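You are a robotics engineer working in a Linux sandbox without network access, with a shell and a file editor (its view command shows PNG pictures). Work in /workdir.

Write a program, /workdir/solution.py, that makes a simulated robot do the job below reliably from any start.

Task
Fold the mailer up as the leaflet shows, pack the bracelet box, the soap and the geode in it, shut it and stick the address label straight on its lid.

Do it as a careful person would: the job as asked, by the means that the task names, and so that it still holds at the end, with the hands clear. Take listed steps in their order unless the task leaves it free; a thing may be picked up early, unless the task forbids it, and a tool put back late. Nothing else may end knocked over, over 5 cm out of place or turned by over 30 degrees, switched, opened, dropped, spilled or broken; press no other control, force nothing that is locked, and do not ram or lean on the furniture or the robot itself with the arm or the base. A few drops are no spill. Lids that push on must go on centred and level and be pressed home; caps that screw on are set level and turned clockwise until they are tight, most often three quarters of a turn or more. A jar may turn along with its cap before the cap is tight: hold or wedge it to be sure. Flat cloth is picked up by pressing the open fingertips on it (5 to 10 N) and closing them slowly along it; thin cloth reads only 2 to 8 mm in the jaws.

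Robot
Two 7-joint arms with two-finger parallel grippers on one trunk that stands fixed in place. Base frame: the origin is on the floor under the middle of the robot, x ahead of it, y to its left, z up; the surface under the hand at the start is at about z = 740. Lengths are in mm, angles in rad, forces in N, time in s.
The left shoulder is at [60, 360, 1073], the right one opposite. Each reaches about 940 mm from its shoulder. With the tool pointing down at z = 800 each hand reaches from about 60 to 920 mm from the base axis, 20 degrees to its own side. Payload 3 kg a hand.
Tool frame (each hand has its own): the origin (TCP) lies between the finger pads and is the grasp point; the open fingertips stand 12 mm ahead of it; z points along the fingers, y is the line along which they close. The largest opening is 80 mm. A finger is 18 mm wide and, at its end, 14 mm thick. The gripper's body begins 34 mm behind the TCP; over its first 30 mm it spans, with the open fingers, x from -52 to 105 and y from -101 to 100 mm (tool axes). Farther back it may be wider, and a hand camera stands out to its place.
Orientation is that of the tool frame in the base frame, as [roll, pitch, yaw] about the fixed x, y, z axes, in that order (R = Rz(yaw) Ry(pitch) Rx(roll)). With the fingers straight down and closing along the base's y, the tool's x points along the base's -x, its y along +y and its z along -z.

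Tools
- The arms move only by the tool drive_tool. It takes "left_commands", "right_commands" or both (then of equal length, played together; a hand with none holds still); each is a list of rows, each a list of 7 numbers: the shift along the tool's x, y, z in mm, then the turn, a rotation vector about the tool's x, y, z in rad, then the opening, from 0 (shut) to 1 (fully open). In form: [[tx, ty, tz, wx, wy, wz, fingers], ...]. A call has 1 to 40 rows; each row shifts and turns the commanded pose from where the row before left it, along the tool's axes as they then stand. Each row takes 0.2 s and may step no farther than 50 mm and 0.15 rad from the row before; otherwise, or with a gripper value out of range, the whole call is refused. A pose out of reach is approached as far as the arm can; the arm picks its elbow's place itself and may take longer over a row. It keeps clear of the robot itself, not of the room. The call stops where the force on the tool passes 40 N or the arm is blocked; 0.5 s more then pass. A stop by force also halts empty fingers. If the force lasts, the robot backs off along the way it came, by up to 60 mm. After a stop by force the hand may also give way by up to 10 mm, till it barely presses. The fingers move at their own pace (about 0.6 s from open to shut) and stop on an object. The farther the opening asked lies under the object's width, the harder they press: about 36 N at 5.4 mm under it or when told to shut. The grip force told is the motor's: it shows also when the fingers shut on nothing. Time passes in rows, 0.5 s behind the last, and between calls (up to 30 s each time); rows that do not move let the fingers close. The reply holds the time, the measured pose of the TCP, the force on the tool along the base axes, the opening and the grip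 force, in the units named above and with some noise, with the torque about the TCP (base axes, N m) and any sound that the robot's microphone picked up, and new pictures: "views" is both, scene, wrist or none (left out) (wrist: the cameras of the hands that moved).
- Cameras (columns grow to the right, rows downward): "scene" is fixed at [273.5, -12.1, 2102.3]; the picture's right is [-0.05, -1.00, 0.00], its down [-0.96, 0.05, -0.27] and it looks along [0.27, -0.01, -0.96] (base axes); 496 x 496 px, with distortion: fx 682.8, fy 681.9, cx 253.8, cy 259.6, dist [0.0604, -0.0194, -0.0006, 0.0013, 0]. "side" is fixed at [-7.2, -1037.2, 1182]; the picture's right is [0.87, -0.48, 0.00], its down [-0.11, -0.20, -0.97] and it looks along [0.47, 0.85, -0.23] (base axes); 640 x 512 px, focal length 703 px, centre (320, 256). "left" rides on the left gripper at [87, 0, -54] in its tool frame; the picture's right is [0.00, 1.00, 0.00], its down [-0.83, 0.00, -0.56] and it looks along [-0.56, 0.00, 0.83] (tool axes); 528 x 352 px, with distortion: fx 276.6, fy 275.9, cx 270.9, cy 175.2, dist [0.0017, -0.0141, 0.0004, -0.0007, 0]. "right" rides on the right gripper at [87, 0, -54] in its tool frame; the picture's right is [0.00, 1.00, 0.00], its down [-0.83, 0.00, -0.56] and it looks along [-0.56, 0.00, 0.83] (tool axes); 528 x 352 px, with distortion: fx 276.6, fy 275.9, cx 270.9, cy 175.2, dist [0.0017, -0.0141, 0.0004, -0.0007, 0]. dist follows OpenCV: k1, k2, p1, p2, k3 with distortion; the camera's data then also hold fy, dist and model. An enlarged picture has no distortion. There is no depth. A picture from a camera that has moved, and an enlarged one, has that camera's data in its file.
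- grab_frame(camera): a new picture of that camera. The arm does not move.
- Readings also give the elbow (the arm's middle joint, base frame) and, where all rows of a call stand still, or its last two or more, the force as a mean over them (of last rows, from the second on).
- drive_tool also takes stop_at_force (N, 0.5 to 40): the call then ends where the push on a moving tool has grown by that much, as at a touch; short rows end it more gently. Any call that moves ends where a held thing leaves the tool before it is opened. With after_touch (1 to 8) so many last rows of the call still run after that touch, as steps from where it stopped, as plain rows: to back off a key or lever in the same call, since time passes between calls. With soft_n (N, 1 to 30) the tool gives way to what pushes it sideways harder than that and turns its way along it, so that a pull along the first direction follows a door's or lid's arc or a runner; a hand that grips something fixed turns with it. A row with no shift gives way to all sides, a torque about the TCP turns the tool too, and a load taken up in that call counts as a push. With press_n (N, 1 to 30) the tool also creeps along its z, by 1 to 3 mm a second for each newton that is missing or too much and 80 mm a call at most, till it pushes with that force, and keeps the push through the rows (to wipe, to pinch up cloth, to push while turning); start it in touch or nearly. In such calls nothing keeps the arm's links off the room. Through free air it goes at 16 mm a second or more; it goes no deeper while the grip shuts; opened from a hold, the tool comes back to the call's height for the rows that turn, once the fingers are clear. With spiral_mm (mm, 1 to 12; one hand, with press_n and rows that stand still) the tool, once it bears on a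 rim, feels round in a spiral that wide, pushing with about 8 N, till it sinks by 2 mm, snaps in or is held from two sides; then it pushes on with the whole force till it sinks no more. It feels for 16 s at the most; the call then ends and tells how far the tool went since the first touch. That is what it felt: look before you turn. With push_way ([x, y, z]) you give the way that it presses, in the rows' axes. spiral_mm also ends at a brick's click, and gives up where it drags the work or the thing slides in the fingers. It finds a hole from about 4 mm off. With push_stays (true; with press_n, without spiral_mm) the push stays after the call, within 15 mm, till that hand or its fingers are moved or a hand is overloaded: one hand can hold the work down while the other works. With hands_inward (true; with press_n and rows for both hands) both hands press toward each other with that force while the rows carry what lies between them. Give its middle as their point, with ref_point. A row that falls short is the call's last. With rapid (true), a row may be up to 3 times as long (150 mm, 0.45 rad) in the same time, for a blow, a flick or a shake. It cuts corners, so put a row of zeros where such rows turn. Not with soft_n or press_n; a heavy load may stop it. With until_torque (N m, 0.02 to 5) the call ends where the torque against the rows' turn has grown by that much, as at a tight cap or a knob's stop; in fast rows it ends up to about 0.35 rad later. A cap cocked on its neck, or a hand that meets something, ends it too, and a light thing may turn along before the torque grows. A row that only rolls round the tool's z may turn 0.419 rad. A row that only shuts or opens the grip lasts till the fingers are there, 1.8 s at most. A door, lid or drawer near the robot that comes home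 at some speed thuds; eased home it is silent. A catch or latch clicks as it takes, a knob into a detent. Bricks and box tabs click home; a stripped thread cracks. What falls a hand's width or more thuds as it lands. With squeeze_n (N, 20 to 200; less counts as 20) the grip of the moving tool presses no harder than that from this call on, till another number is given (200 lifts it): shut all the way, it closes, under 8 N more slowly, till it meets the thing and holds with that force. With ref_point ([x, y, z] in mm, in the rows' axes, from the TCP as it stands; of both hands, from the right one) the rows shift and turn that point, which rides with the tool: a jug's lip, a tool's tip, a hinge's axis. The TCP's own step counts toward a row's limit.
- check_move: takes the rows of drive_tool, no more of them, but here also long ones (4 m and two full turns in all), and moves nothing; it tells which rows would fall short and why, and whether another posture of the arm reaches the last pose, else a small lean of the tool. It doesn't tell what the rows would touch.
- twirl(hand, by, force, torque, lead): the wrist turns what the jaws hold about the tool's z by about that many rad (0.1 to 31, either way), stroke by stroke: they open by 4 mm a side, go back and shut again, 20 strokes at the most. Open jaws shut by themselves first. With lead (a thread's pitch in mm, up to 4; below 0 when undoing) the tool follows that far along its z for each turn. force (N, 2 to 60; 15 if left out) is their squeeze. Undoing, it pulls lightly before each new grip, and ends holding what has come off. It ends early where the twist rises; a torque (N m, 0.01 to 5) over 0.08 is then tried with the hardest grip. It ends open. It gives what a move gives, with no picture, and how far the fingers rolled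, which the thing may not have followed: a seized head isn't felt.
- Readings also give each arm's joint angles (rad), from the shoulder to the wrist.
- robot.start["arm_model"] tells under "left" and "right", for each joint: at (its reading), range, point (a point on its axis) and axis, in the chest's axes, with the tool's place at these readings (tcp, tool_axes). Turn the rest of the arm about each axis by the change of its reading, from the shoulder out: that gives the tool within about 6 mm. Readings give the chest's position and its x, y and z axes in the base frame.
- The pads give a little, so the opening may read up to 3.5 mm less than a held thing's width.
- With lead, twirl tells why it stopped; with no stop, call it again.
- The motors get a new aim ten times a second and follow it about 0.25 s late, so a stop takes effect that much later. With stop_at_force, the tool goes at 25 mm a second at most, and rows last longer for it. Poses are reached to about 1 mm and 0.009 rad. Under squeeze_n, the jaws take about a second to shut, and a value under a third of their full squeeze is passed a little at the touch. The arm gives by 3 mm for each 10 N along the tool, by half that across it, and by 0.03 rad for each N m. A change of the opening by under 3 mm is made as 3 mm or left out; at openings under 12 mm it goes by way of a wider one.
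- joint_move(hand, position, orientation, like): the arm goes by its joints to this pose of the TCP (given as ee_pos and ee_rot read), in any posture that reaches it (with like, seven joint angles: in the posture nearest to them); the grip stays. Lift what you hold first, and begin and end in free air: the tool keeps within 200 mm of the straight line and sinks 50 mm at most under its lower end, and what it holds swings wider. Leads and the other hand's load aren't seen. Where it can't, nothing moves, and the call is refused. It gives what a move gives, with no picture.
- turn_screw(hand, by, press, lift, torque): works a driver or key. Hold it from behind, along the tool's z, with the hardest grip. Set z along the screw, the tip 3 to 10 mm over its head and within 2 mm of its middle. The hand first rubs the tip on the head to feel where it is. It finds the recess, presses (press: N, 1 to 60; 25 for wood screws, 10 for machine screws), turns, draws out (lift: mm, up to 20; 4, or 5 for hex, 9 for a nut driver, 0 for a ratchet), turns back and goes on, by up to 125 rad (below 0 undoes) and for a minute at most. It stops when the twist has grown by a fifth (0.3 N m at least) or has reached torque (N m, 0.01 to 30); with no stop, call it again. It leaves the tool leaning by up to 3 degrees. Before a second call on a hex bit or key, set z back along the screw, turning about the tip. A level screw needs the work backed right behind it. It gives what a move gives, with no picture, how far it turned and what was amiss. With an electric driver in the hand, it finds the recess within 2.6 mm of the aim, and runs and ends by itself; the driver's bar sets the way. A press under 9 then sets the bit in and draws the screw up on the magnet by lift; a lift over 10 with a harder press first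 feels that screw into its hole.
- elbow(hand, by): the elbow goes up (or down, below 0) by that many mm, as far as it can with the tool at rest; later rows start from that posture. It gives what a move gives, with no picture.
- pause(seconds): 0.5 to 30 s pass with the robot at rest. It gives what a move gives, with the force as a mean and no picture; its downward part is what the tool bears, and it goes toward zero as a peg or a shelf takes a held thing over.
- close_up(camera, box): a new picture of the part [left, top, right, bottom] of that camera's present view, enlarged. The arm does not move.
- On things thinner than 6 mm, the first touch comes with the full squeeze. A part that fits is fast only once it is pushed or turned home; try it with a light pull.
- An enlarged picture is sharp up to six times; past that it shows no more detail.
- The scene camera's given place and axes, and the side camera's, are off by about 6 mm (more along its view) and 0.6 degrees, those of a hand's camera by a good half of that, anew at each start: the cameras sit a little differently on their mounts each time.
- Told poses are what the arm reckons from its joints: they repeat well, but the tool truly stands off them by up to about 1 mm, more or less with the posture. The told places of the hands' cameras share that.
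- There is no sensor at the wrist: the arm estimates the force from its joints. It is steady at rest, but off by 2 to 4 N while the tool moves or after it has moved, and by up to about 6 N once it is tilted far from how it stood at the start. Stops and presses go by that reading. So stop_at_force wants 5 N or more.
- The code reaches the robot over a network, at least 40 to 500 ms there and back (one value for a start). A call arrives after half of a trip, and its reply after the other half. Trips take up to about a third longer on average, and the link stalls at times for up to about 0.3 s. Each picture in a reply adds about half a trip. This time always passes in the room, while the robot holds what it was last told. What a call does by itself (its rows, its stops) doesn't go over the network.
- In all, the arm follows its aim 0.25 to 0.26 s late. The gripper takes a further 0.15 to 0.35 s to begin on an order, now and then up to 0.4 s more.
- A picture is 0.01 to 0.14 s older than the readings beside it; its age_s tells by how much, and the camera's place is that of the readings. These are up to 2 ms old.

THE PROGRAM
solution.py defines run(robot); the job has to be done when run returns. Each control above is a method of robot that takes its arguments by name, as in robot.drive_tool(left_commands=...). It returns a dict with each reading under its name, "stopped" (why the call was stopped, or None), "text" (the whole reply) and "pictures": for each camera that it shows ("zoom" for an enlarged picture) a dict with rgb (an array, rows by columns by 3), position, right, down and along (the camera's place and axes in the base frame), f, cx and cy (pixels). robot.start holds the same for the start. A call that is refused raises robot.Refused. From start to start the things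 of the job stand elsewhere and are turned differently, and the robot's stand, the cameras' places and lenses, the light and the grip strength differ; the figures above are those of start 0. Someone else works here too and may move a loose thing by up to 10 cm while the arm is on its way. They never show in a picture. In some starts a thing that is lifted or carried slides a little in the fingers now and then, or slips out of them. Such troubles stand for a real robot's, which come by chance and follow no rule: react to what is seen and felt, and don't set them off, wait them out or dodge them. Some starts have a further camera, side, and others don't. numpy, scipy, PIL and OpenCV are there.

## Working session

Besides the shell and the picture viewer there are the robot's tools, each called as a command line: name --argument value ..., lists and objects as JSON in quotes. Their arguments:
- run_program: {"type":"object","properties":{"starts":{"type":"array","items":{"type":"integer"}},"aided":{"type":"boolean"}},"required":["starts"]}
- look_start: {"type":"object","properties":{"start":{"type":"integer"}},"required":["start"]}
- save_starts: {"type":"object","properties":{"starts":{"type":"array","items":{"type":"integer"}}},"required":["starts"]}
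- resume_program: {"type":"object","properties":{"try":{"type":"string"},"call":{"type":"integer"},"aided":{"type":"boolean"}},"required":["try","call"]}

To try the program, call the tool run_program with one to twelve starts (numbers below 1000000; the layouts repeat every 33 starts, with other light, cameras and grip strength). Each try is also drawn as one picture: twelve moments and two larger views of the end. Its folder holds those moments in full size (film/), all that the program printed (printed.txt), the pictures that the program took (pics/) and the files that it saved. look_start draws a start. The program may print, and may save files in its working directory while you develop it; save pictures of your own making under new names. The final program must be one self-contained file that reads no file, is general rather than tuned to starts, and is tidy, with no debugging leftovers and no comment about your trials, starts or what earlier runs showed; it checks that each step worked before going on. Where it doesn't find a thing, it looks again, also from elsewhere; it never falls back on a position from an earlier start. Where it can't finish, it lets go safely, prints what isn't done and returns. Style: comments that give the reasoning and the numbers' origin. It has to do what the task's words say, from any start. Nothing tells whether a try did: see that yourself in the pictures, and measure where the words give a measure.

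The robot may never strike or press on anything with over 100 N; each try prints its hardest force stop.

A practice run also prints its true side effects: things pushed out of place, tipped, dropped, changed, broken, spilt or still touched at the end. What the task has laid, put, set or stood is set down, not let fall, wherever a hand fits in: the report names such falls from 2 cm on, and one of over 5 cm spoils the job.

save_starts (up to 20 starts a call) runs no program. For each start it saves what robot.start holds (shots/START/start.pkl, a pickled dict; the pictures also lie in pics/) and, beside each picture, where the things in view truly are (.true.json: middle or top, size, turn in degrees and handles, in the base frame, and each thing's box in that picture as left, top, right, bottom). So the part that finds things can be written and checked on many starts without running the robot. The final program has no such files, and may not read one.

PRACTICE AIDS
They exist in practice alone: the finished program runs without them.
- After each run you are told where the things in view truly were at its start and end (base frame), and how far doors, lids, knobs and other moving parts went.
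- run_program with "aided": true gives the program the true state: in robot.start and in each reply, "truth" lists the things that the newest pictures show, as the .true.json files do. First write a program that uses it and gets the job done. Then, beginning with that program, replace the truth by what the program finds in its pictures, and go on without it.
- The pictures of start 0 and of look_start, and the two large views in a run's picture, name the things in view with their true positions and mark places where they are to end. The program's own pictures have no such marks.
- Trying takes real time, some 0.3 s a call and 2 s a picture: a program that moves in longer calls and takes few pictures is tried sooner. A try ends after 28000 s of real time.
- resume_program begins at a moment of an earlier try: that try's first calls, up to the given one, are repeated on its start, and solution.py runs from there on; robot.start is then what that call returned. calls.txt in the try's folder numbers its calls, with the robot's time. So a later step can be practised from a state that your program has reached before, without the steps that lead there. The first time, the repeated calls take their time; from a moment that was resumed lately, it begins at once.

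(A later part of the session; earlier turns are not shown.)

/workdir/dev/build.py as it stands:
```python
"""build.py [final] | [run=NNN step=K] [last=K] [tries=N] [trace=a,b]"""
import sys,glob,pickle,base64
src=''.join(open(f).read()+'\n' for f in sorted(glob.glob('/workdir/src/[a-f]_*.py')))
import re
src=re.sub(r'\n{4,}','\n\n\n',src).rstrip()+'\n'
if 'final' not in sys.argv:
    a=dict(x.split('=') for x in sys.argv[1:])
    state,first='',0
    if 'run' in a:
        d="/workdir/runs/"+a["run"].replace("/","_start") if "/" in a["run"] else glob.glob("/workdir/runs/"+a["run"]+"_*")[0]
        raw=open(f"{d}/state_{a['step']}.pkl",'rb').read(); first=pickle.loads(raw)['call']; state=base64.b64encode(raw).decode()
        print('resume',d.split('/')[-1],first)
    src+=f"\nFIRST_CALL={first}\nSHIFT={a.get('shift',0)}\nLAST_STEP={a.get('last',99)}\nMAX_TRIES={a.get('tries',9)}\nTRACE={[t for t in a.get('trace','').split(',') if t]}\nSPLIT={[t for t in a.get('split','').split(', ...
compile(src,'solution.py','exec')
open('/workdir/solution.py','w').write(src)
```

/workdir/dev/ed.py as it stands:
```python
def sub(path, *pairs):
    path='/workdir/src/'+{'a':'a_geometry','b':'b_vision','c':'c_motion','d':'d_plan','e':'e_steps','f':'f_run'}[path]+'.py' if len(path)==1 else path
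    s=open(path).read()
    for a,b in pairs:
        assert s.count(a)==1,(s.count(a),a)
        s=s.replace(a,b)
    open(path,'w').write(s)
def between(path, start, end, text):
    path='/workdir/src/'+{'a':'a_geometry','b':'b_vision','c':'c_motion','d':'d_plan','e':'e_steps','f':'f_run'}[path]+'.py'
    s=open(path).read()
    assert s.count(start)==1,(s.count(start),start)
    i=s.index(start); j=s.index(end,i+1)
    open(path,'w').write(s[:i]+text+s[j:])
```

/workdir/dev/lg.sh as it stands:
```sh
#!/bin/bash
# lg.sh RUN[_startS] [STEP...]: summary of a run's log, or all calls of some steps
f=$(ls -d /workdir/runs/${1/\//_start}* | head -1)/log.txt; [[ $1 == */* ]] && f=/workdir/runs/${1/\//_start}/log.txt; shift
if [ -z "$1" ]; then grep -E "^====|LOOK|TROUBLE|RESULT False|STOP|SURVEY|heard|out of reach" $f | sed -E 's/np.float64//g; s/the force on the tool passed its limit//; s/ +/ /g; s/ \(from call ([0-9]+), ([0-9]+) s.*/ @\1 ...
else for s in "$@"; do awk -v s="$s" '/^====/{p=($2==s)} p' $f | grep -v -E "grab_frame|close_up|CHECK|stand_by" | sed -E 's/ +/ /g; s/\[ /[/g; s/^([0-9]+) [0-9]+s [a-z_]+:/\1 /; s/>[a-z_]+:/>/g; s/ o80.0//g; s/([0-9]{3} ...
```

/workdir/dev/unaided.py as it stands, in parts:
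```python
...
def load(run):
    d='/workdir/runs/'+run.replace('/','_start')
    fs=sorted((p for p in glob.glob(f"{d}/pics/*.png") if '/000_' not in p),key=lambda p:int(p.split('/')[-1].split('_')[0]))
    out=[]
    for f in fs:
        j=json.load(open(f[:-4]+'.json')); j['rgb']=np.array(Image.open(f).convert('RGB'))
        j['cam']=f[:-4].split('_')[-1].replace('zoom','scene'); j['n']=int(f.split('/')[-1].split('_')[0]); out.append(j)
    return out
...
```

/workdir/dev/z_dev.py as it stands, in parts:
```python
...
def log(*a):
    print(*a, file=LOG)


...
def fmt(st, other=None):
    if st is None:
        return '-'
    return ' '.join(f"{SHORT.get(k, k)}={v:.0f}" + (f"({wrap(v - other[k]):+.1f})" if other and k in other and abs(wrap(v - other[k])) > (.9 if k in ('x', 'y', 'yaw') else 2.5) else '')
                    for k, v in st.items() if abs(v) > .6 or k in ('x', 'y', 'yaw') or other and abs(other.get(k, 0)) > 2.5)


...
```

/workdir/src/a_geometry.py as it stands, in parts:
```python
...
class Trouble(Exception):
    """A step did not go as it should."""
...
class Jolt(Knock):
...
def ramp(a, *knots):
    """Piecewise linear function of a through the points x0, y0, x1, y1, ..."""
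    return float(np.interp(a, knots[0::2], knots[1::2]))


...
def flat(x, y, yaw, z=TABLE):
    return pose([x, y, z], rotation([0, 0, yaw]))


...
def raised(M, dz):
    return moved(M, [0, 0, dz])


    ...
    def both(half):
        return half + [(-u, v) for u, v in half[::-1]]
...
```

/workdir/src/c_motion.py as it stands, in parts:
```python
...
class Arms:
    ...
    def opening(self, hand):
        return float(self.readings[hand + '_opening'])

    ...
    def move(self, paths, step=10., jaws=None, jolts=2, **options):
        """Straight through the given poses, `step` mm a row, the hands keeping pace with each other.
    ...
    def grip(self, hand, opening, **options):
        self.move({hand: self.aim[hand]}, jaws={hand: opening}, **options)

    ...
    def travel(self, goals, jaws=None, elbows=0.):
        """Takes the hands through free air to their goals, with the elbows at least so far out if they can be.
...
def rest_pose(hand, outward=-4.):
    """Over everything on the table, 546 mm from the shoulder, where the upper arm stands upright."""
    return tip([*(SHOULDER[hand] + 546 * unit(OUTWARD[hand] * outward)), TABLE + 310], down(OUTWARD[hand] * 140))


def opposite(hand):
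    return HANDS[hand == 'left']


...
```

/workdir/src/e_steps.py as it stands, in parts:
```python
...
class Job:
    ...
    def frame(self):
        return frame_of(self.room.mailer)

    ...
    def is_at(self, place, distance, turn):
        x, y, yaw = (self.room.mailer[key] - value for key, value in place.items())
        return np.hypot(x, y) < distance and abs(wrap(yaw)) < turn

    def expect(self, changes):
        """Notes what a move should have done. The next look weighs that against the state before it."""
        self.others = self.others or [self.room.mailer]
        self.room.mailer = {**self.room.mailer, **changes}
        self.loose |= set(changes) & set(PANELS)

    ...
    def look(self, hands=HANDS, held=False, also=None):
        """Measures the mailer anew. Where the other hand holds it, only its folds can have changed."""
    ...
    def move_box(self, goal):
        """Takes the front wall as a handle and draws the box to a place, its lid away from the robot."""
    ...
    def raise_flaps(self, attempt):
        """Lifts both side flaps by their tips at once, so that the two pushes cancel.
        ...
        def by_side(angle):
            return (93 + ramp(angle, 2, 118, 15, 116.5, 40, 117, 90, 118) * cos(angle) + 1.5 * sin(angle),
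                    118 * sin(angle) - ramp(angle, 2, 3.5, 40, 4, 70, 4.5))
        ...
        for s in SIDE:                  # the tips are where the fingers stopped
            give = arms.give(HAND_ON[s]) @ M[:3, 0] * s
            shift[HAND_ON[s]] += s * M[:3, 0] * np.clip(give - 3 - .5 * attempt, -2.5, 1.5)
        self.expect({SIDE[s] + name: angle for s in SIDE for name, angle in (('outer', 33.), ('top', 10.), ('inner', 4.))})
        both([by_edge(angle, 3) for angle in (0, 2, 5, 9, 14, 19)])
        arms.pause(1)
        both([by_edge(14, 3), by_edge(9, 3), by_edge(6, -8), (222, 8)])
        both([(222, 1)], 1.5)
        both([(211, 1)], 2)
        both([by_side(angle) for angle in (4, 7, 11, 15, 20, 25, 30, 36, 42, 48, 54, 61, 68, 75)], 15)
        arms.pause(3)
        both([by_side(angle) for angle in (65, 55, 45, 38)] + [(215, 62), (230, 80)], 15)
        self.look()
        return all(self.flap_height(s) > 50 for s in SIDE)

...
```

```bash
cd /workdir && grep SURVEY runs/116_start119/log.txt | cut -c1-330; W=190 dev/lg.sh 116/119 9 | head -90
```

```text
   SURVEY x=631 y=167(+1.1) yaw=-57 edge 450.0 {'walls': {'x': np.float64(575.0), 'y': 140.0, 'yaw': 0.0}, 'sides': {'x': np.float64(575.0), 'y': 260.0, 'yaw': -90.0}, 'lid': {'x': np.float64(565.0), 'y': 170.0, 'yaw': -90.0}} {'scene': array([-0.6, -1.2,  0.5,  0.4, -0.1,  0. ]), 'left': array([-0.4, -2.6, -4.6, -0.2,  0.2, -0.
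==== 9 raise the side flaps (from call 332, 574 s, real 611 s)
334 1852 travel 36 |l [575 536 779.2] F[-1 0 0] o80.1 e-14 |r [575 -15.7 779.3] F[0 3 2] o80.1 e-51
335 1852 travel joint_move |r [575 -15.7 779.6] F[1 2 3] o80.1 e-9
336 1853 feel 3 |l [576 536 756.7] F[1 0 0] o80.1 |r [575 -16.1 755.7] F[0 2 3] o80.1
337 1853 feel 6 |l [576 536 752.4] F[1 -1 7] o79.9 e-15 |r [575 -16.1 752.3] F[1 1 8] o80.1 e-9
338 1855 move 1 |l [577 535 752.3] F[-1 -2 1] o80.1 |r [575 -16.2 752.3] F[0 1 3] o80.1
339 1856 move 6 |l [577 527 753 ] F[-1 4 1] o79.2 e-17 |r [576 -7.2 752.2] F[2 -6 4] o79.1 e-9
340 1861 move 8 |l [576 520 791.5] F[0 3 1] o79.6 e-14 |r [575 -0.3 789.6] F[0 -4 0] o79.6 e-9
341 1862 pause pause |l [576 520 791.5] F[0 3 1] o79.6 e-14 |r [575 -0.1 790.2] F[0 -5 0] o79.6 e-9
342 1863 move 7 |l [576 536 760.7] F[-1 2 1] o80.1 e-16 |r [575 -16.2 759.4] F[0 1 1] o80.1 e-9
343 1864 move 5 |l [576 536 754 ] F[0 0 2] o80.1 |r [575 -16.4 752.5] F[1 1 1] o80.1
344 1865 move 6 |l [576 527 754.4] F[-1 3 1] o79.6 e-15 |r [575 -7.6 752.5] F[0 -2 5] o79.6 e-9
345 1866 move 14 |l [576 438 861.9] F[-1 -1 1] o80.1 e-8 |r [575 80.7 860.9] F[0 2 2] o80.1 e-6
346 1867 pause pause |l [576 438 861.8] F[-1 -1 1] o80.1 e-8 |r [575 80.6 861 ] F[0 2 2] o80.1 e-6
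347 1868 move 11 |l [576 544 833.2] F[1 -1 1] o80.1 e-13 |r [575 -24.7 831.6] F[1 2 2] o80.1 e-8
 LOOK x=590 y=331 yaw=-90 F=81 B=62 L=-14 T=17 lbe=80 lfe=85 lo=4 li=3(+3.1) rbe=82 rfe=85 ro=-2 ri=11 [1.5s 0.99]
 RESULT False
356 1773 travel 7 |l [572 547 1061.4] F[0 -2 0] o80.1 e0
367 1773 travel 3 |r [576 69.9 1120.2] F[-1 3 1] o80.1
368 1773 travel joint_move |r [604 -322 1132 ] F[-1 1 -1] o80.1 e3f
377 2208 withdraw pause |l [572 546 1061.7] F[-1 -2 1] o80.1 e0 |r [604 -322 1131.9] F[0 1 0] o80.1 e3f
 LOOK x=590 y=332 yaw=-90 F=80 B=62 L=-14 T=17(-2.7) lbe=80 lfe=85 lo=4 li=2(+2.5) rbe=80 rfe=85 ro=1 rt=-1 ri=6(+6.0) [0.7s 0.99]
385 1773 travel 7 |l [572 547 1061.9] F[0 -2 0] o80.1 e0
396 1773 travel 3 |r [592 139 1120.3] F[2 2 1] o80.1
397 1773 travel joint_move |r [605 -320 1131.7] F[0 2 2] o80.1 e2f
406 2208 withdraw pause |l [573 546 1062 ] F[0 -1 2] o80.1 e0 |r [605 -320 1131.8] F[0 2 2] o80.1 e2f
 LOOK x=590 y=333 yaw=-90 F=81 B=62 L=-14 T=17(-2.6) lbe=80 lfe=85 lo=4 lt=2 li=1 rbe=80 rfe=85 ro=1 rt=-1 ri=4(+4.4) [0.4s 0.99]
415 1773 travel 7 |l [572 546 1061.7] F[0 0 0] o80.1 e0
426 1773 travel 3 |r [591 138 1118.7] F[1 2 0] o80.1
427 1773 travel joint_move |r [604 -320 1131.8] F[1 3 2] o80.1 e1f
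436 2208 withdraw pause |l [573 546 1062.1] F[0 -2 1] o80.1 e0 |r [604 -320 1131.9] F[1 3 2] o80.1 e1f
 LOOK x=590 y=333 yaw=-90 F=81 B=62 L=-14 T=17(-2.7) lbe=81 lfe=85 lo=4 lt=2 rbe=80 rfe=85 ro=2 rt=-1 ri=3(+3.2) [0.5s 0.99]
445 1773 travel 7 |l [572 546 1062.1] F[0 -1 0] o80.1 e-0
456 1773 travel 3 |r [593 137 1119.6] F[-1 1 1] o80.1
457 1773 travel joint_move |r [605 -320 1131.5] F[-3 0 2] o80.1 e1f
466 2208 withdraw pause |l [572 547 1062.3] F[0 -1 0] o80.1 e-0 |r [605 -320 1131.6] F[-2 0 2] o80.1 e1f
 LOOK x=590 y=333 yaw=-90 F=81 B=62 L=-15 T=17(-2.6) lbe=81 lfe=85 lo=4 lt=3 rbe=80 rfe=85 ro=2 rt=-1 ri=3(+3.0) [0.4s 0.99]
```

View /workdir/runs/116_start119/film.png

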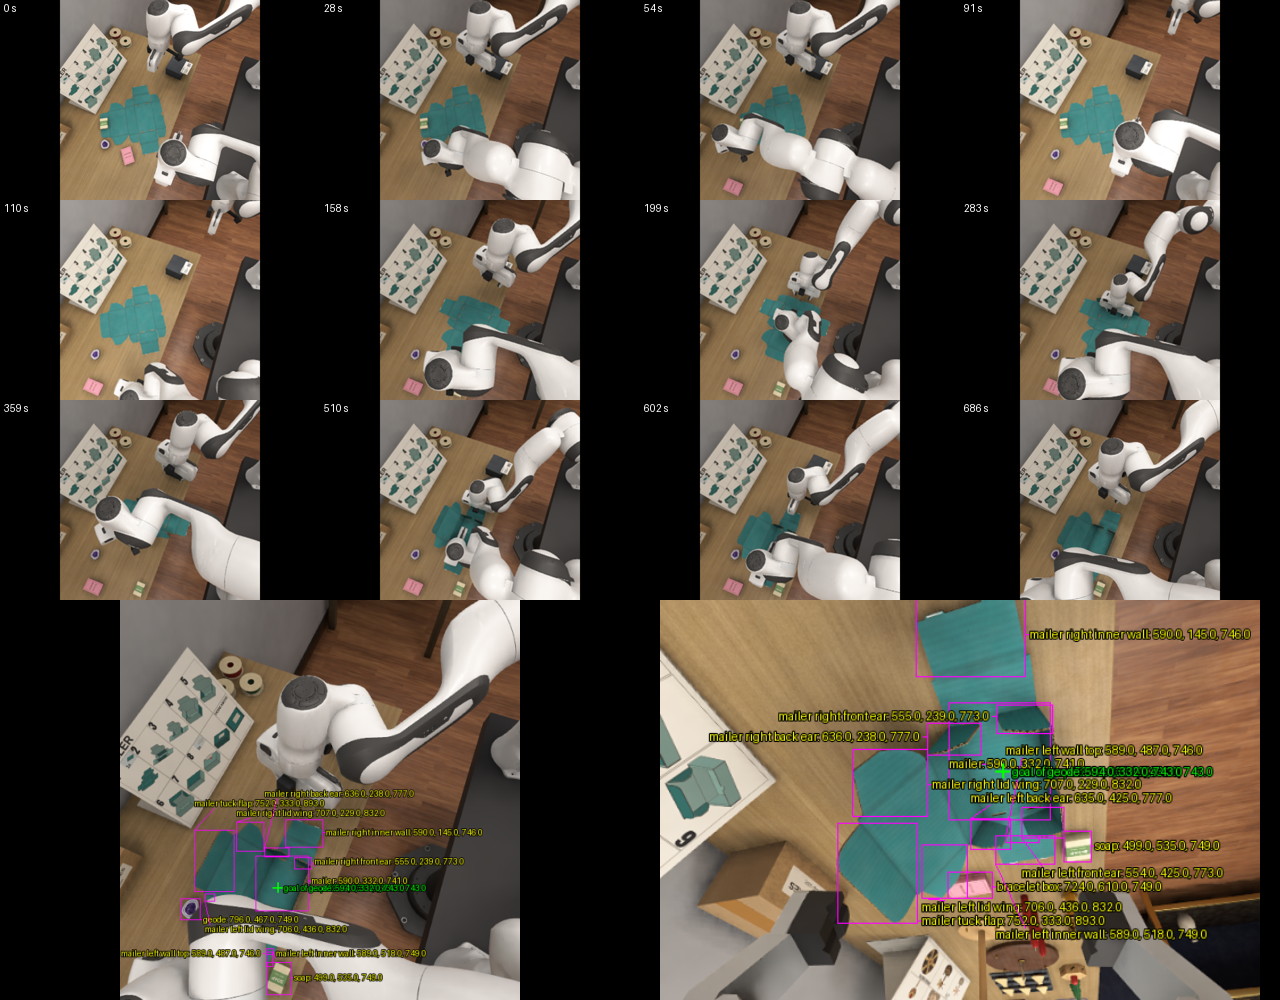

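```bash
cd /workdir && cat > dev/flapstats.py <<'E'
import glob,re,sys
for f in sorted(glob.glob('/workdir/runs/1[01]*_start*/log.txt')):
    t=open(f).read()
    m=re.search(r'==== 9 raise.*?(?===== 10|\Z)',t,re.S)
    if not m: continue
    L=[l for l in m[0].splitlines() if 'raise_flaps' in l and ' move ' in l or ' feel ' in l or 'RESULT' in l or 'TROUBLE' in l]
    def g(l):
        return [(np.array(a.split(),float),np.array(b.split(),float),float(o)) for a,b,o in re.findall(r'\|[lr] \[([^\]]*)\] F\[([^\]]*)\] o([\d.]+)',l)]
    import numpy as np
    try:
        k=[i for i,l in enumerate(L) if ' move 14' in l][0]
        sq,sq2,low=g(L[k-5]),g(L[k-1]),g([l for l in L[:k] if ' feel ' in l][-1])
        res=[l.strip()[:14] for l in L if 'RESULT' in l or 'TROUBLE' in l]
        print(f.split('/')[3].ljust(12),'first',[int(x[1][1]) for x in sq],[x[2] for x in sq],'second',[int(x[1][1]) for x in sq2],[x[2] for x in sq2],'z',[round(float(a[0][2]-b[0][2]),1) for a,b in zip(sq2,low)],'span',round(sq[0][0][1]-sq[1][0][1],1),round(sq2[0][0][1]-sq2[1][0][1],1),res if res!=['RESULT True'] else '')
    except Exception as e: print(f,e)
E
python3 dev/flapstats.py; grep -H "raise the side" runs/1[01]*/printed.txt | cut -c1-120 | grep -v "Not done"
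```

```text
102_start12  first [9, -9] [78.7, 78.7] second [6, -7] [79.0, 79.0] z [0.7, 0.7] span 535.2 535.6 
102_start14  first [9, -8] [78.9, 78.9] second [6, -6] [79.2, 79.2] z [0.8, 0.2] span 534.3 534.7 
102_start17  first [7, -8] [78.4, 78.4] second [6, -7] [78.8, 78.8] z [0.2, 0.7] span 534.5 535.2 
102_start18  first [6, -6] [78.0, 78.0] second [4, -5] [78.3, 78.3] z [1.1, 0.3] span 534.2 534.3 
102_start4   first [6, -6] [78.5, 79.0] second [6, -6] [79.0, 79.2] z [1.1, 0.3] span 535.1 535.7 
102_start6   first [9, -8] [78.7, 79.0] second [6, -5] [79.0, 79.4] z [0.3, 0.2] span 535.1 535.6 
102_start7   first [8, -8] [77.7, 78.3] second [7, -7] [78.3, 78.7] z [0.7, 0.7] span 534.3 534.9 
102_start9   first [8, -8] [79.2, 79.0] second [5, -7] [79.4, 79.3] z [0.6, 0.5] span 534.7 535.0 
103_start33  first [7, -8] [78.9, 78.7] second [5, -5] [79.2, 79.2] z [0.5, 0.2] span 535.0 535.4 
103_start34  first [10, -10] [78.8, 78.8] second [6, -9] [78.8, 79.2] z [0.9, 0.3] span 535.7 536.3 
103_start35  first [7, -8] [78.7, 78.8] second [5, -6] [79.2, 79.2] z [0.8, 0.2] span 536.0 536.8 
103_start36  first [10, -7] [78.5, 78.7] second [9, -8] [78.5, 78.8] z [0.4, 0.7] span 533.3 533.3 
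103_start38  first [8, -8] [78.7, 78.5] second [6, -6] [79.0, 78.8] z [0.3, 0.3] span 534.9 535.1 
103_start41  first [7, -7] [79.2, 79.1] second [5, -5] [79.4, 79.4] z [1.7, 0.3] span 535.3 535.8 
103_start43  first [10, -9] [78.5, 78.5] second [7, -4] [78.8, 79.0] z [0.4, 0.4] span 535.6 536.4 
103_start44  first [6, -6] [78.6, 78.4] second [4, -5] [79.0, 78.8] z [0.4, 0.0] span 534.5 535.1 
103_start46  first [7, -8] [78.4, 78.7] second [4, -6] [78.7, 79.0] z [0.5, 0.7] span 534.7 535.4 
103_start48  first [6, -8] [79.0, 79.0] second [4, -6] [79.2, 79.2] z [1.3, 0.6] span 535.5 536.0 
103_start49  first [7, -8] [78.8, 79.0] second [4, -6] [79.3, 79.3] z [0.9, 0.1] span 534.2 534.8 
103_start52  first [9, -8] [78.0, 78.0] second [6, -5] [78.5, 78.8] z [0.4, 0.1] span 533.8 534.2 
105_start34  first [8, -11] [78.5, 78.8] second [6, -8] [78.8, 79.6] z [0.6, 0.1] span 535.7 536.3 
105_start37  first [6, -4] [79.2, 79.2] second [5, -5] [79.6, 79.6] z [0.9, 0.0] span 535.5 536.0 
105_start39  first [8, -8] [79.0, 79.3] second [6, -5] [79.6, 79.6] z [0.8, 0.1] span 535.4 535.6 
105_start40  first [7, -9] [78.8, 78.8] second [8, -7] [79.1, 79.1] z [0.4, 0.2] span 534.7 535.7 
105_start45  first [8, -8] [78.3, 78.0] second [6, -5] [78.9, 78.6] z [0.3, 0.3] span 534.4 535.3 
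105_start49  first [6, -8] [79.0, 79.0] second [6, -5] [79.3, 79.3] z [0.6, 0.4] span 534.7 535.2 
105_start50  first [6, -10] [78.4, 78.2] second [5, -6] [78.5, 78.7] z [0.3, -0.1] span 534.0 534.4 
105_start51  first [9, -8] [79.0, 79.0] second [7, -4] [79.4, 79.4] z [0.7, 0.0] span 534.9 535.7 
/workdir/runs/110_start20/log.txt list index out of range
110_start23  first [6, -8] [79.2, 78.8] second [5, -8] [79.6, 79.2] z [0.6, 0.2] span 534.9 535.3 
110_start25  first [7, -7] [78.8, 78.5] second [5, -5] [79.2, 78.8] z [1.2, 0.4] span 534.6 535.5 
112_start18  first [6, -6] [78.3, 78.6] second [4, -5] [78.8, 78.8] z [1.2, 0.2] span 534.6 535.1 
112_start20  first [6, -8] [78.5, 78.8] second [3, -5] [79.0, 79.3] z [0.7, 0.3] span 534.6 535.2 
112_start21  first [9, -8] [78.8, 78.2] second [5, -4] [79.3, 79.0] z [1.1, 0.1] span 535.3 536.1 
112_start23  first [8, -9] [78.8, 78.8] second [6, -6] [79.2, 78.8] z [0.1, 0.9] span 534.7 535.3 
112_start25  first [8, -8] [78.3, 79.0] second [5, -4] [78.8, 79.2] z [0.8, -0.1] span 534.9 535.4 
112_start53  first [8, -7] [79.3, 78.8] second [4, -6] [79.6, 79.0] z [1.0, 0.2] span 534.4 534.7 
112_start86  first [7, -4] [79.4, 79.4] second [3, -2] [79.4, 79.4] z [1.6, 0.1] span 535.1 535.7 
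112_start9   first [7, -9] [79.2, 79.0] second [6, -6] [79.6, 79.3] z [0.7, 0.3] span 534.6 535.3 
113_start20  first [4, -6] [78.8, 79.0] second [2, -6] [79.0, 79.3] z [0.9, 1.2] span 534.6 535.4 
113_start21  first [9, -7] [78.5, 78.7] second [5, -6] [79.0, 79.2] z [0.2, -0.2] span 535.3 535.9 
113_start53  first [6, -7] [79.3, 79.3] second [5, -8] [79.6, 79.6] z [0.9, 0.4] span 534.4 535.3 
113_start54  first [9, -10] [78.2, 78.5] second [5, -5] [78.5, 78.5] z [1.2, 0.4] span 535.7 536.8 
113_start55  first [9, -9] [78.5, 78.2] second [5, -7] [79.2, 78.5] z [1.1, -0.1] span 535.4 536.2 
113_start57  first [8, -10] [78.5, 78.5] second [5, -6] [79.2, 79.2] z [1.2, 0.1] span 534.8 535.9 
113_start59  first [8, -6] [78.7, 78.7] second [6, -4] [79.0, 79.2] z [1.2, 0.4] span 535.2 536.0 
113_start60  first [9, -8] [77.5, 77.9] second [7, -6] [78.3, 78.3] z [0.9, 0.5] span 535.1 536.1 
113_start61  first [6, -8] [78.7, 78.4] second [5, -5] [79.2, 78.7] z [0.5, 0.1] span 534.0 534.4 
113_start62  first [6, -7] [78.9, 78.9] second [3, -6] [79.2, 79.2] z [1.2, 0.5] span 535.6 535.7 
116_start112 first [6, -7] [78.8, 79.0] second [5, -5] [79.1, 79.4] z [0.9, 0.2] span 535.2 535.7 
116_start119 first [4, -6] [79.2, 79.1] second [3, -2] [79.6, 79.6] z [2.0, 0.2] span 534.6 534.8 ['RESULT False']
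116_start70  first [9, -10] [78.7, 78.9] second [6, -5] [79.0, 79.5] z [1.1, 0.5] span 534.8 534.9 
runs/109_start20/printed.txt:raise the side flaps: stopped in row 4 (right hand): the force on the tool passed its limit
runs/109_start20/printed.txt:raise the side flaps: stopped in row 4 (right hand): the force on the tool passed its limit
runs/109_start20/printed.txt:raise the side flaps: stopped in row 4 (right hand): the force on the tool passed its limit
runs/109_start20/printed.txt:raise the side flaps: stopped in row 3 (right hand): the force on the tool passed its limit
runs/109_start20/printed.txt:raise the side flaps: stopped in row 4 (right hand): the force on the tool passed its limit
runs/110_start20/printed.txt:raise the side flaps: stopped in row 21 (right hand): the force on the tool passed its limi
runs/110_start20/printed.txt:raise the side flaps: stopped in row 4 (right hand): the force on the tool passed its limit
runs/110_start20/printed.txt:raise the side flaps: stopped in row 18 (right hand): the force on the tool passed its limi
runs/110_start20/printed.txt:raise the side flaps: stopped in row 4 (right hand): the force on the tool passed its limit
runs/110_start20/printed.txt:raise the side flaps: stopped in row 4 (right hand): the force on the tool passed its limit
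runs/110_start20/printed.txt:FAILED at 9 raise the side flaps
runs/116_start119/printed.txt:raise the side flaps: not right yet
runs/116_start119/printed.txt:raise the side flaps: no clear way for the right hand
runs/116_start119/printed.txt:raise the side flaps: no clear way for the right hand
runs/116_start119/printed.txt:raise the side flaps: no clear way for the right hand
runs/116_start119/printed.txt:raise the side flaps: no clear way for the right hand
runs/116_start119/printed.txt:FAILED at 9 raise the side flaps
```

```bash
cd /workdir && cat > /tmp/e.py <<'E'
exec(open('/workdir/dev/ed.py').read())
between('e',"        aside = ramp(max(start['y']","        self.look()\n        return self.is_at(goal, 25, 8)",'''        hand = 'left' if start['y'] > 200 else 'right'
        aside = ramp(max(start['y'], goal['y']), 150, -4, 270, 20) if hand == 'right' else -4       # the right arm has to pass the left one
        arms.travel({opposite(hand): rest_pose(opposite(hand), aside), hand: raised(self.frame() @ handle, 50)}, {hand: 60.})
        arms.move({hand: self.frame() @ handle}, 8)
        arms.grip(hand, 0., squeeze_n=20)
        if arms.opening(hand) < 1:
            raise Trouble('the front wall is not in the jaws')
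        self.expect(goal)
        turns = np.linspace(start['yaw'], goal['yaw'], int(abs(start['yaw'] - goal['yaw']) / 3) + 2)
        arms.move({hand: [flat(goal['x'], goal['y'], yaw) @ handle for yaw in turns]}, 12)
        arms.grip(hand, 60.)
        arms.move({hand: raised(arms.aim[hand], 50)})
''')
E
python3 /tmp/e.py; sed -n '/def move_box/,/ears and side/p' src/e_steps.py; python3 dev/build.py run=116/119 step=9 last=14
```

```text
    def move_box(self, goal):
        """Takes the front wall as a handle and draws the box to a place, its lid away from the robot."""
        arms, start = self.arms, self.room.mailer
        if self.is_at(goal, 25, 8):
            return True
        handle = tip([25, -54, 43], down(180))       # card that covers the whole pad may cling to it when it is let go
        hand = 'left' if start['y'] > 200 else 'right'
        aside = ramp(max(start['y'], goal['y']), 150, -4, 270, 20) if hand == 'right' else -4       # the right arm has to pass the left one
        arms.travel({opposite(hand): rest_pose(opposite(hand), aside), hand: raised(self.frame() @ handle, 50)}, {hand: 60.})
        arms.move({hand: self.frame() @ handle}, 8)
        arms.grip(hand, 0., squeeze_n=20)
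        if arms.opening(hand) < 1:
            raise Trouble('the front wall is not in the jaws')
        self.expect(goal)
        turns = np.linspace(start['yaw'], goal['yaw'], int(abs(start['yaw'] - goal['yaw']) / 3) + 2)
        arms.move({hand: [flat(goal['x'], goal['y'], yaw) @ handle for yaw in turns]}, 12)
        arms.grip(hand, 60.)
        arms.move({hand: raised(arms.aim[hand], 50)})
        self.look()
        return self.is_at(goal, 25, 8)

    # ------------------------------------------------------------ ears and side walls
resume 116_start119 332
```

resume_program --try "116_start119" --call 332 --aided true

```text
start 119: the program ran to its end; ended at 840 s after 170 calls; force stops 1, the hardest at 40 N; side effects: none; picture: runs/117_start119/film.png
truly, at the start (base frame, mm): mailer middle [631.0, 166.0, 742.0], turned -57.0 degrees; bracelet box middle [627.0, 408.0, 749.0], turned 41.0 degrees; mailer inside top [634.0, 168.0, 743.0], turned -57.0 degrees; soap middle [838.0, 294.0, 752.0], turned 30.0 degrees; geode middle [773.0, 400.0, 749.0], turned 62.0 degrees; address label middle [501.0, -211.0, 815.0], turned -96.0 degrees; mailer left inner wall middle [528.0, 322.0, 742.0], turned to -0.0 degrees (shut 90.0, open 0.0); mailer left wall top middle [546.0, 295.0, 742.0], turned to -0.0 degrees (shut 90.0, open 0.0); mailer left front ear middle [500.0, 216.0, 741.0], turned to -0.0 degrees (shut 90.0, open 0.0); mailer left outer wall middle [563.0, 268.0, 742.0], turned to -0.0 degrees (shut 90.0, open 0.0); mailer right front ear middle [626.0, 26.0, 741.0], turned to -0.0 degrees (shut 90.0, open 0.0); label feeder middle [560.0, -217.0, 777.0], turned -96.0 degrees; mailer right wall top middle [716.0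, 37.0, 742.0], turned to -0.0 degrees (shut 90.0, open 0.0); mailer right inner wall middle [734.0, 10.0, 742.0], turned to 0.0 degrees (shut 90.0, open 0.0); mailer left back ear middle [636.0, 306.0, 742.0], turned to 0.0 degrees (shut 90.0, open 0.0); mailer right outer wall middle [699.0, 64.0, 742.0], turned to -0.0 degrees (shut 90.0, open 0.0)
truly, at the end (base frame, mm): mailer middle [566.0, 171.0, 741.0], turned -90.0 degrees; bracelet box middle [571.0, 216.0, 752.0], turned 90.0 degrees; mailer inside top [570.0, 171.0, 743.0], turned -90.0 degrees; soap middle [499.0, 535.0, 749.0], turned 0.0 degrees; geode middle [796.0, 467.0, 749.0], turned 16.0 degrees; address label middle [501.0, -211.0, 815.0], turned -96.0 degrees; mailer tuck flap middle [659.0, 172.0, 923.0], turned to 19.7 degrees (shut 90.0, open 0.0); mailer lid middle [640.0, 172.0, 848.0], turned to -20.5 degrees (shut 90.0, open 0.0); mailer left lid wing middle [640.0, 275.0, 849.0], turned to -1.4 degrees (shut 90.0, open 0.0); mailer right lid wing middle [640.0, 68.0, 849.0], turned to 0.1 degrees (shut 90.0, open 0.0); mailer left wall top middle [566.0, 262.0, 799.0], turned to 92.4 degrees (shut 90.0, open 0.0); mailer back wall middle [620.0, 172.0, 771.0], turned to 89.4 degrees (shut 90.0, open 0.0); mailer right wall top middle [566.0, 81.0, 800.0], turned to 85.7 degrees (shut 90.0, open 0.0); mailer left inner wall middle [566.0, 258.0, 771.0], turned to 86.9 degrees (shut 90.0, open 0.0); mailer left back ear middle [596.0, 262.0, 769.0], turned to 89.5 degrees (shut 90.0, open 0.0); mailer left outer wall middle [566.0, 265.0, 771.0], turned to 89.5 degrees (shut 90.0, open 0.0)
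truly, parts that move: mailer left inner wall turns from 90 (shut) to 0 (open) degrees: -0 at the start, -0 to 107.1 on the way, 86.9 at the end; mailer left wall top turns from 90 (shut) to 0 (open) degrees: -0 at the start, -0.4 to 98.2 on the way, 92.4 at the end; mailer left front ear turns from 90 (shut) to 0 (open) degrees: -0 at the start, -7.3 to 142.7 on the way, 89.5 at the end; mailer left outer wall turns from 90 (shut) to 0 (open) degrees: -0 at the start, -0 to 90.4 on the way, 89.5 at the end; mailer right front ear turns from 90 (shut) to 0 (open) degrees: -0 at the start, -7.3 to 141 on the way, 89.5 at the end; mailer right wall top turns from 90 (shut) to 0 (open) degrees: -0 at the start, -0.3 to 99 on the way, 85.7 at the end; mailer right inner wall turns from 90 (shut) to 0 (open) degrees: 0 at the start, 0 to 110.7 on the way, 93.5 at the end; mailer left back ear turns from 90 (shut) to 0 (open) degrees: 0 at the start, 0 to 140.3 on the way, 89.5 at the end
502 calls, 840 s, real 285 s
```

```bash
cd /workdir && cat > /tmp/e.py <<'E'
exec(open('/workdir/dev/ed.py').read())
sub('e',("ramp(angle, 2, 118, 15, 116.5, 40, 117, 90, 118)","ramp(angle, 2, 117.2, 15, 115.8, 40, 116.6, 90, 118)"),("both([(211, 1)], 2)","both([(210.2, 1)], 2)"))
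E
python3 /tmp/e.py; cat > dev/exp_move.py <<'E'
def experiment(job):
    log('==== 9 x')
    print(job.move_box({'x': 590., 'y': 335., 'yaw': -98.}), job.move_box(job.places['sides']))
    print(job.raise_flaps(0), fmt(job.room.mailer))
E
python3 dev/build.py run=116/119 step=9 exp=exp_move; W=170 dev/lg.sh 117/119 13
```

```text
resume 116_start119 332
==== 13 draw the box to the middle (from call 462, 778 s, real 225 s)
464 1774 travel 17 |l [531 245 844.5] F[2 0 1] o59.7 e6 |r [607 -321 1060.6] F[0 1 1] o79.6 e-1
465 1775 move 7 |l [529 246 795.6] F[1 -1 1] o59.7 e9
466 1776 grip 1 |l [529 246 795.6] F[1 -1 0] o2.7
467 1781 move 10 |l [511 145 795.5] F[0 1 0] o2.7 e12
468 1782 grip 1 |l [510 145 795.4] F[0 1 0] o60.5
469 1783 move 5 |l [510 145 845.7] F[-1 -3 0] o60.5
 LOOK x=567(+2.0) y=170(+1.2) yaw=-90 F=90 B=90 L=-21 T=19 lbe=90 lfe=90 lo=90 lt=93 li=87 rbe=90 rfe=90 ro=90 rt=93(+7.3) ri=87(-6.5) [0.2s 0.98]
 RESULT True
```

resume_program --try "116_start119" --call 332 --aided true

```text
start 119: the program ran to its end; ended at 652 s after 46 calls; force stops 0; side effects: none; picture: runs/118_start119/film.png
truly, at the start (base frame, mm): mailer middle [631.0, 166.0, 742.0], turned -57.0 degrees; bracelet box middle [627.0, 408.0, 749.0], turned 41.0 degrees; mailer inside top [634.0, 168.0, 743.0], turned -57.0 degrees; soap middle [838.0, 294.0, 752.0], turned 30.0 degrees; geode middle [773.0, 400.0, 749.0], turned 62.0 degrees; address label middle [501.0, -211.0, 815.0], turned -96.0 degrees; mailer left inner wall middle [528.0, 322.0, 742.0], turned to -0.0 degrees (shut 90.0, open 0.0); mailer left wall top middle [546.0, 295.0, 742.0], turned to -0.0 degrees (shut 90.0, open 0.0); mailer left front ear middle [500.0, 216.0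, 741.0], turned to -0.0 degrees (shut 90.0, open 0.0); mailer left outer wall middle [563.0, 268.0, 742.0], turned to -0.0 degrees (shut 90.0, open 0.0); mailer right front ear middle [626.0, 26.0, 741.0], turned to -0.0 degrees (shut 90.0, open 0.0); label feeder middle [560.0, -217.0, 777.0], turned -96.0 degrees; mailer right wall top middle [716.0, 37.0, 742.0], turned to -0.0 degrees (shut 90.0, open 0.0); mailer right inner wall middle [734.0, 10.0, 742.0], turned to 0.0 degrees (shut 90.0, open 0.0); mailer left back ear middle [636.0, 306.0, 742.0], turned to 0.0 degrees (shut 90.0, open 0.0); mailer right outer wall middle [699.0, 64.0, 742.0], turned to -0.0 degrees (shut 90.0, open 0.0)
truly, at the end (base frame, mm): mailer middle [577.0, 258.0, 741.0], turned -90.0 degrees; bracelet box middle [724.0, 610.0, 749.0], turned 91.0 degrees; mailer inside top [581.0, 258.0, 743.0], turned -90.0 degrees; soap middle [499.0, 535.0, 749.0], turned 0.0 degrees; geode middle [796.0, 467.0, 749.0], turned 16.0 degrees; address label middle [501.0, -211.0, 815.0], turned -96.0 degrees; mailer left inner wall middle [577.0, 429.0, 794.0], turned to 1.4 degrees (shut 90.0, open 0.0); mailer right inner wall middle [578.0, 89.0, 795.0], turned to 1.4 degrees (shut 90.0, open 0.0); mailer left lid wing middle [692.0, 362.0, 833.0], turned to 0.1 degrees (shut 90.0, open 0.0); mailer right lid wing middle [693.0, 156.0, 833.0], turned to 0.1 degrees (shut 90.0, open 0.0); mailer left wall top middle [577.0, 404.0, 774.0], turned to 6.3 degrees (shut 90.0, open 0.0); mailer right wall top middle [577.0, 113.0, 774.0], turned to 6.5 degrees (shut 90.0, open 0.0); mailer tuck flap middle [736.0, 259.0, 895.0], turned to 19.5 degrees (shut 90.0, open 0.0); mailer left back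 ear middle [622.0, 352.0, 777.0], turned to 81.7 degrees (shut 90.0, open 0.0); mailer right back ear middle [623.0, 165.0, 777.0], turned to 82.0 degrees (shut 90.0, open 0.0); mailer right front ear middle [542.0, 165.0, 773.0], turned to 82.2 degrees (shut 90.0, open 0.0)
truly, parts that move: mailer left inner wall turns from 90 (shut) to 0 (open) degrees: -0 at the start, -0 to 9.9 on the way, 1.4 at the end; mailer left wall top turns from 90 (shut) to 0 (open) degrees: -0 at the start, -0.3 to 16.6 on the way, 6.3 at the end; mailer left front ear turns from 90 (shut) to 0 (open) degrees: -0 at the start, -0 to 83.2 on the way, 83.1 at the end; mailer left outer wall turns from 90 (shut) to 0 (open) degrees: -0 at the start, -0 to 62.4 on the way, 31.7 at the end; mailer right front ear turns from 90 (shut) to 0 (open) degrees: -0 at the start, -0 to 82.5 on the way, 82.2 at the end; mailer right wall top turns from 90 (shut) to 0 (open) degrees: -0 at the start, -0.2 to 16.5 on the way, 6.5 at the end; mailer right inner wall turns from 90 (shut) to 0 (open) degrees: 0 at the start, 0 to 9.6 on the way, 1.4 at the end; mailer left back ear turns from 90 (shut) to 0 (open) degrees: 0 at the start, 0 to 81.9 on the way, 81.7 at the end
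True True
True B=63 F=80 lbe=80 li=-2 lo=31 lt=10 L=-14 rbe=83 ri=-4 ro=33 rt=9 T=17 x=578 y=259 yaw=-90 rfe=85 lfe=85
```

```bash
cd /workdir && sed -n 522,545p runs/114_start112/calls.txt; cat > /tmp/mk.py <<'E'
import pickle,os,numpy as np
s=pickle.load(open('/workdir/runs/116_start112/state_16.pkl','rb'))
print(s['room']['mailer'],{k:v[:2,3] for k,v in s['room']['goods'].items()},s['job']['carried'],s['jaws'])
s['room']['goods']={}; s['room']['mailer'].update(x=573.,y=92.); s['call']=667; s['jaws']={'left':80.,'right':80.}
pickle.dump(s,open('/workdir/runs/114_start112/state_16.pkl','wb'))
E
python3 /tmp/mk.py; python3 dev/build.py run=114/112 step=16
```

```text
522 926.0 s check_move
523 927.6 s drive_tool
524 927.8 s grab_frame
525 929.9 s drive_tool
526 931.9 s drive_tool
527 933.5 s drive_tool
528 933.7 s check_move
529 934.5 s drive_tool
530 934.7 s close_up
531 934.9 s grab_frame
532 935.4 s check_move
533 938.0 s drive_tool
534 939.1 s pause
535 939.3 s check_move
536 943.9 s drive_tool
537 944.0 s close_up
538 944.2 s grab_frame
539 944.5 s grab_frame
540 944.9 s check_move
541 945.7 s drive_tool
542 945.9 s check_move
543 949.1 s drive_tool
544 949.2 s grab_frame
545 949.4 s grab_frame
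{'lid': np.float64(-21.793418340828886), 'tuck': np.float64(17.561853053402302), 'x': np.float64(571.9704021065834), 'y': np.float64(91.62904929071927), 'yaw': np.float64(-90.28134698941182), 'back': 90.0, 'front': 90.0, 'left back ear': 90.0, 'left inner': 87.0, 'left outer': 90.0, 'left top': 93.0, 'right back ear': 90.0, 'right inner': 87.0, 'right outer': 90.0, 'right top': 93.0, 'right front ear': 90.0, 'left front ear': 90.0} {'geode': array([790., 360.])} None {'left': 80.0, 'right': 80.0}
resume 114_start112 667
```

resume_program --try "114_start112" --call 667 --aided true

```text
start 112: the program ran to its end; ended at 1218 s after 161 calls; force stops 0; side effects: none; picture: runs/119_start112/film.png
truly, at the start (base frame, mm): mailer middle [595.0, 83.0, 741.0], turned -90.0 degrees; bracelet box middle [711.0, 391.0, 749.0], turned 58.0 degrees; mailer inside top [599.0, 83.0, 743.0], turned -90.0 degrees; soap middle [858.0, 267.0, 749.0], turned 78.0 degrees; geode middle [574.0, 291.0, 752.0], turned 157.0 degrees; address label middle [699.0, -288.0, 815.0], turned -112.0 degrees; mailer left front ear middle [514.0, 198.0, 741.0], turned to -0.0 degrees (shut 90.0, open 0.0); mailer left inner wall middle [596.0, 270.0, 741.0], turned to 0.0 degrees (shut 90.0, open 0.0); mailer left wall top middle [596.0, 238.0, 741.0], turned to -0.0 degrees (shut 90.0, open 0.0); mailer right front ear middle [512.0, -29.0, 741.0], turned to 0.0 degrees (shut 90.0, open 0.0); mailer left outer wall middle [596.0, 206.0, 741.0], turned to -0.0 degrees (shut 90.0, open 0.0); mailer front wall middle [512.0, 84.0, 741.0], turned to -0.0 degrees (shut 90.0, open 0.0); mailer right wall top middle [594.0, -71.0, 741.0], turned to 0.0 degrees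 (shut 90.0, open 0.0); mailer right outer wall middle [594.0, -39.0, 741.0], turned to 0.0 degrees (shut 90.0, open 0.0); mailer right inner wall middle [593.0, -103.0, 741.0], turned to 0.0 degrees (shut 90.0, open 0.0); mailer left back ear middle [677.0, 196.0, 742.0], turned to 0.0 degrees (shut 90.0, open 0.0)
truly, at the end (base frame, mm): mailer middle [573.0, 50.0, 741.0], turned -90.0 degrees; bracelet box middle [576.0, 93.0, 752.0], turned 90.0 degrees; mailer inside top [577.0, 50.0, 743.0], turned -90.0 degrees; soap middle [603.0, 29.0, 752.0], turned 0.0 degrees; geode middle [557.0, 26.0, 752.0], turned -169.0 degrees; address label middle [699.0, -288.0, 815.0], turned -112.0 degrees; mailer right lid wing middle [647.0, -53.0, 849.0], turned to 0.1 degrees (shut 90.0, open 0.0); mailer left lid wing middle [649.0, 153.0, 849.0], turned to -1.4 degrees (shut 90.0, open 0.0); mailer tuck flap middle [668.0, 50.0, 922.0], turned to 19.0 degrees (shut 90.0, open 0.0); mailer right wall top middle [572.0, -40.0, 799.0], turned to 91.3 degrees (shut 90.0, open 0.0); mailer left wall top middle [574.0, 141.0, 800.0], turned to 89.5 degrees (shut 90.0, open 0.0); mailer lid middle [647.0, 50.0, 848.0], turned to -21.3 degrees (shut 90.0, open 0.0); mailer right outer wall middle [572.0, -43.0, 771.0], turned to 89.5 degrees (shut 90.0, open 0.0); mailer left outer wall middle [574.0, 144.0, 771.0], turned to 89.5 degrees (shut 90.0, open 0.0); mailer right front ear middle [542.0, -40.0, 769.0], turned to 89.5 degrees (shut 90.0, open 0.0); mailer left front ear middle [543.0, 141.0, 769.0], turned to 89.5 degrees (shut 90.0, open 0.0)
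truly, parts that move: mailer left front ear turns from 90 (shut) to 0 (open) degrees: -0 at the start, -8.3 to 142.6 on the way, 89.5 at the end; mailer left inner wall turns from 90 (shut) to 0 (open) degrees: 0 at the start, 0 to 106.9 on the way, 89.7 at the end; mailer left wall top turns from 90 (shut) to 0 (open) degrees: -0 at the start, -0.4 to 98.3 on the way, 89.5 at the end; mailer right front ear turns from 90 (shut) to 0 (open) degrees: 0 at the start, -8.3 to 141.7 on the way, 89.5 at the end; mailer left outer wall turns from 90 (shut) to 0 (open) degrees: -0 at the start, -0.2 to 90.4 on the way, 89.5 at the end; mailer front wall turns from 90 (shut) to 0 (open) degrees: -0 at the start, -0 to 138.8 on the way, 90 at the end; mailer right wall top turns from 90 (shut) to 0 (open) degrees: 0 at the start, -0.3 to 99.2 on the way, 91.3 at the end; mailer right outer wall turns from 90 (shut) to 0 (open) degrees: 0 at the start, -1 to 90.4 on the way, 89.5 at the end
pack the geode: the thing slipped out of the fingers
pack the geode: the thing slipped out of the fingers
pack the geode: the geode is not seen in the box
pack the geode: the geode is not found
pack the geode: the geode is not found
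FAILED at 16 pack the geode
828 calls, 1217 s, real 157 s
```

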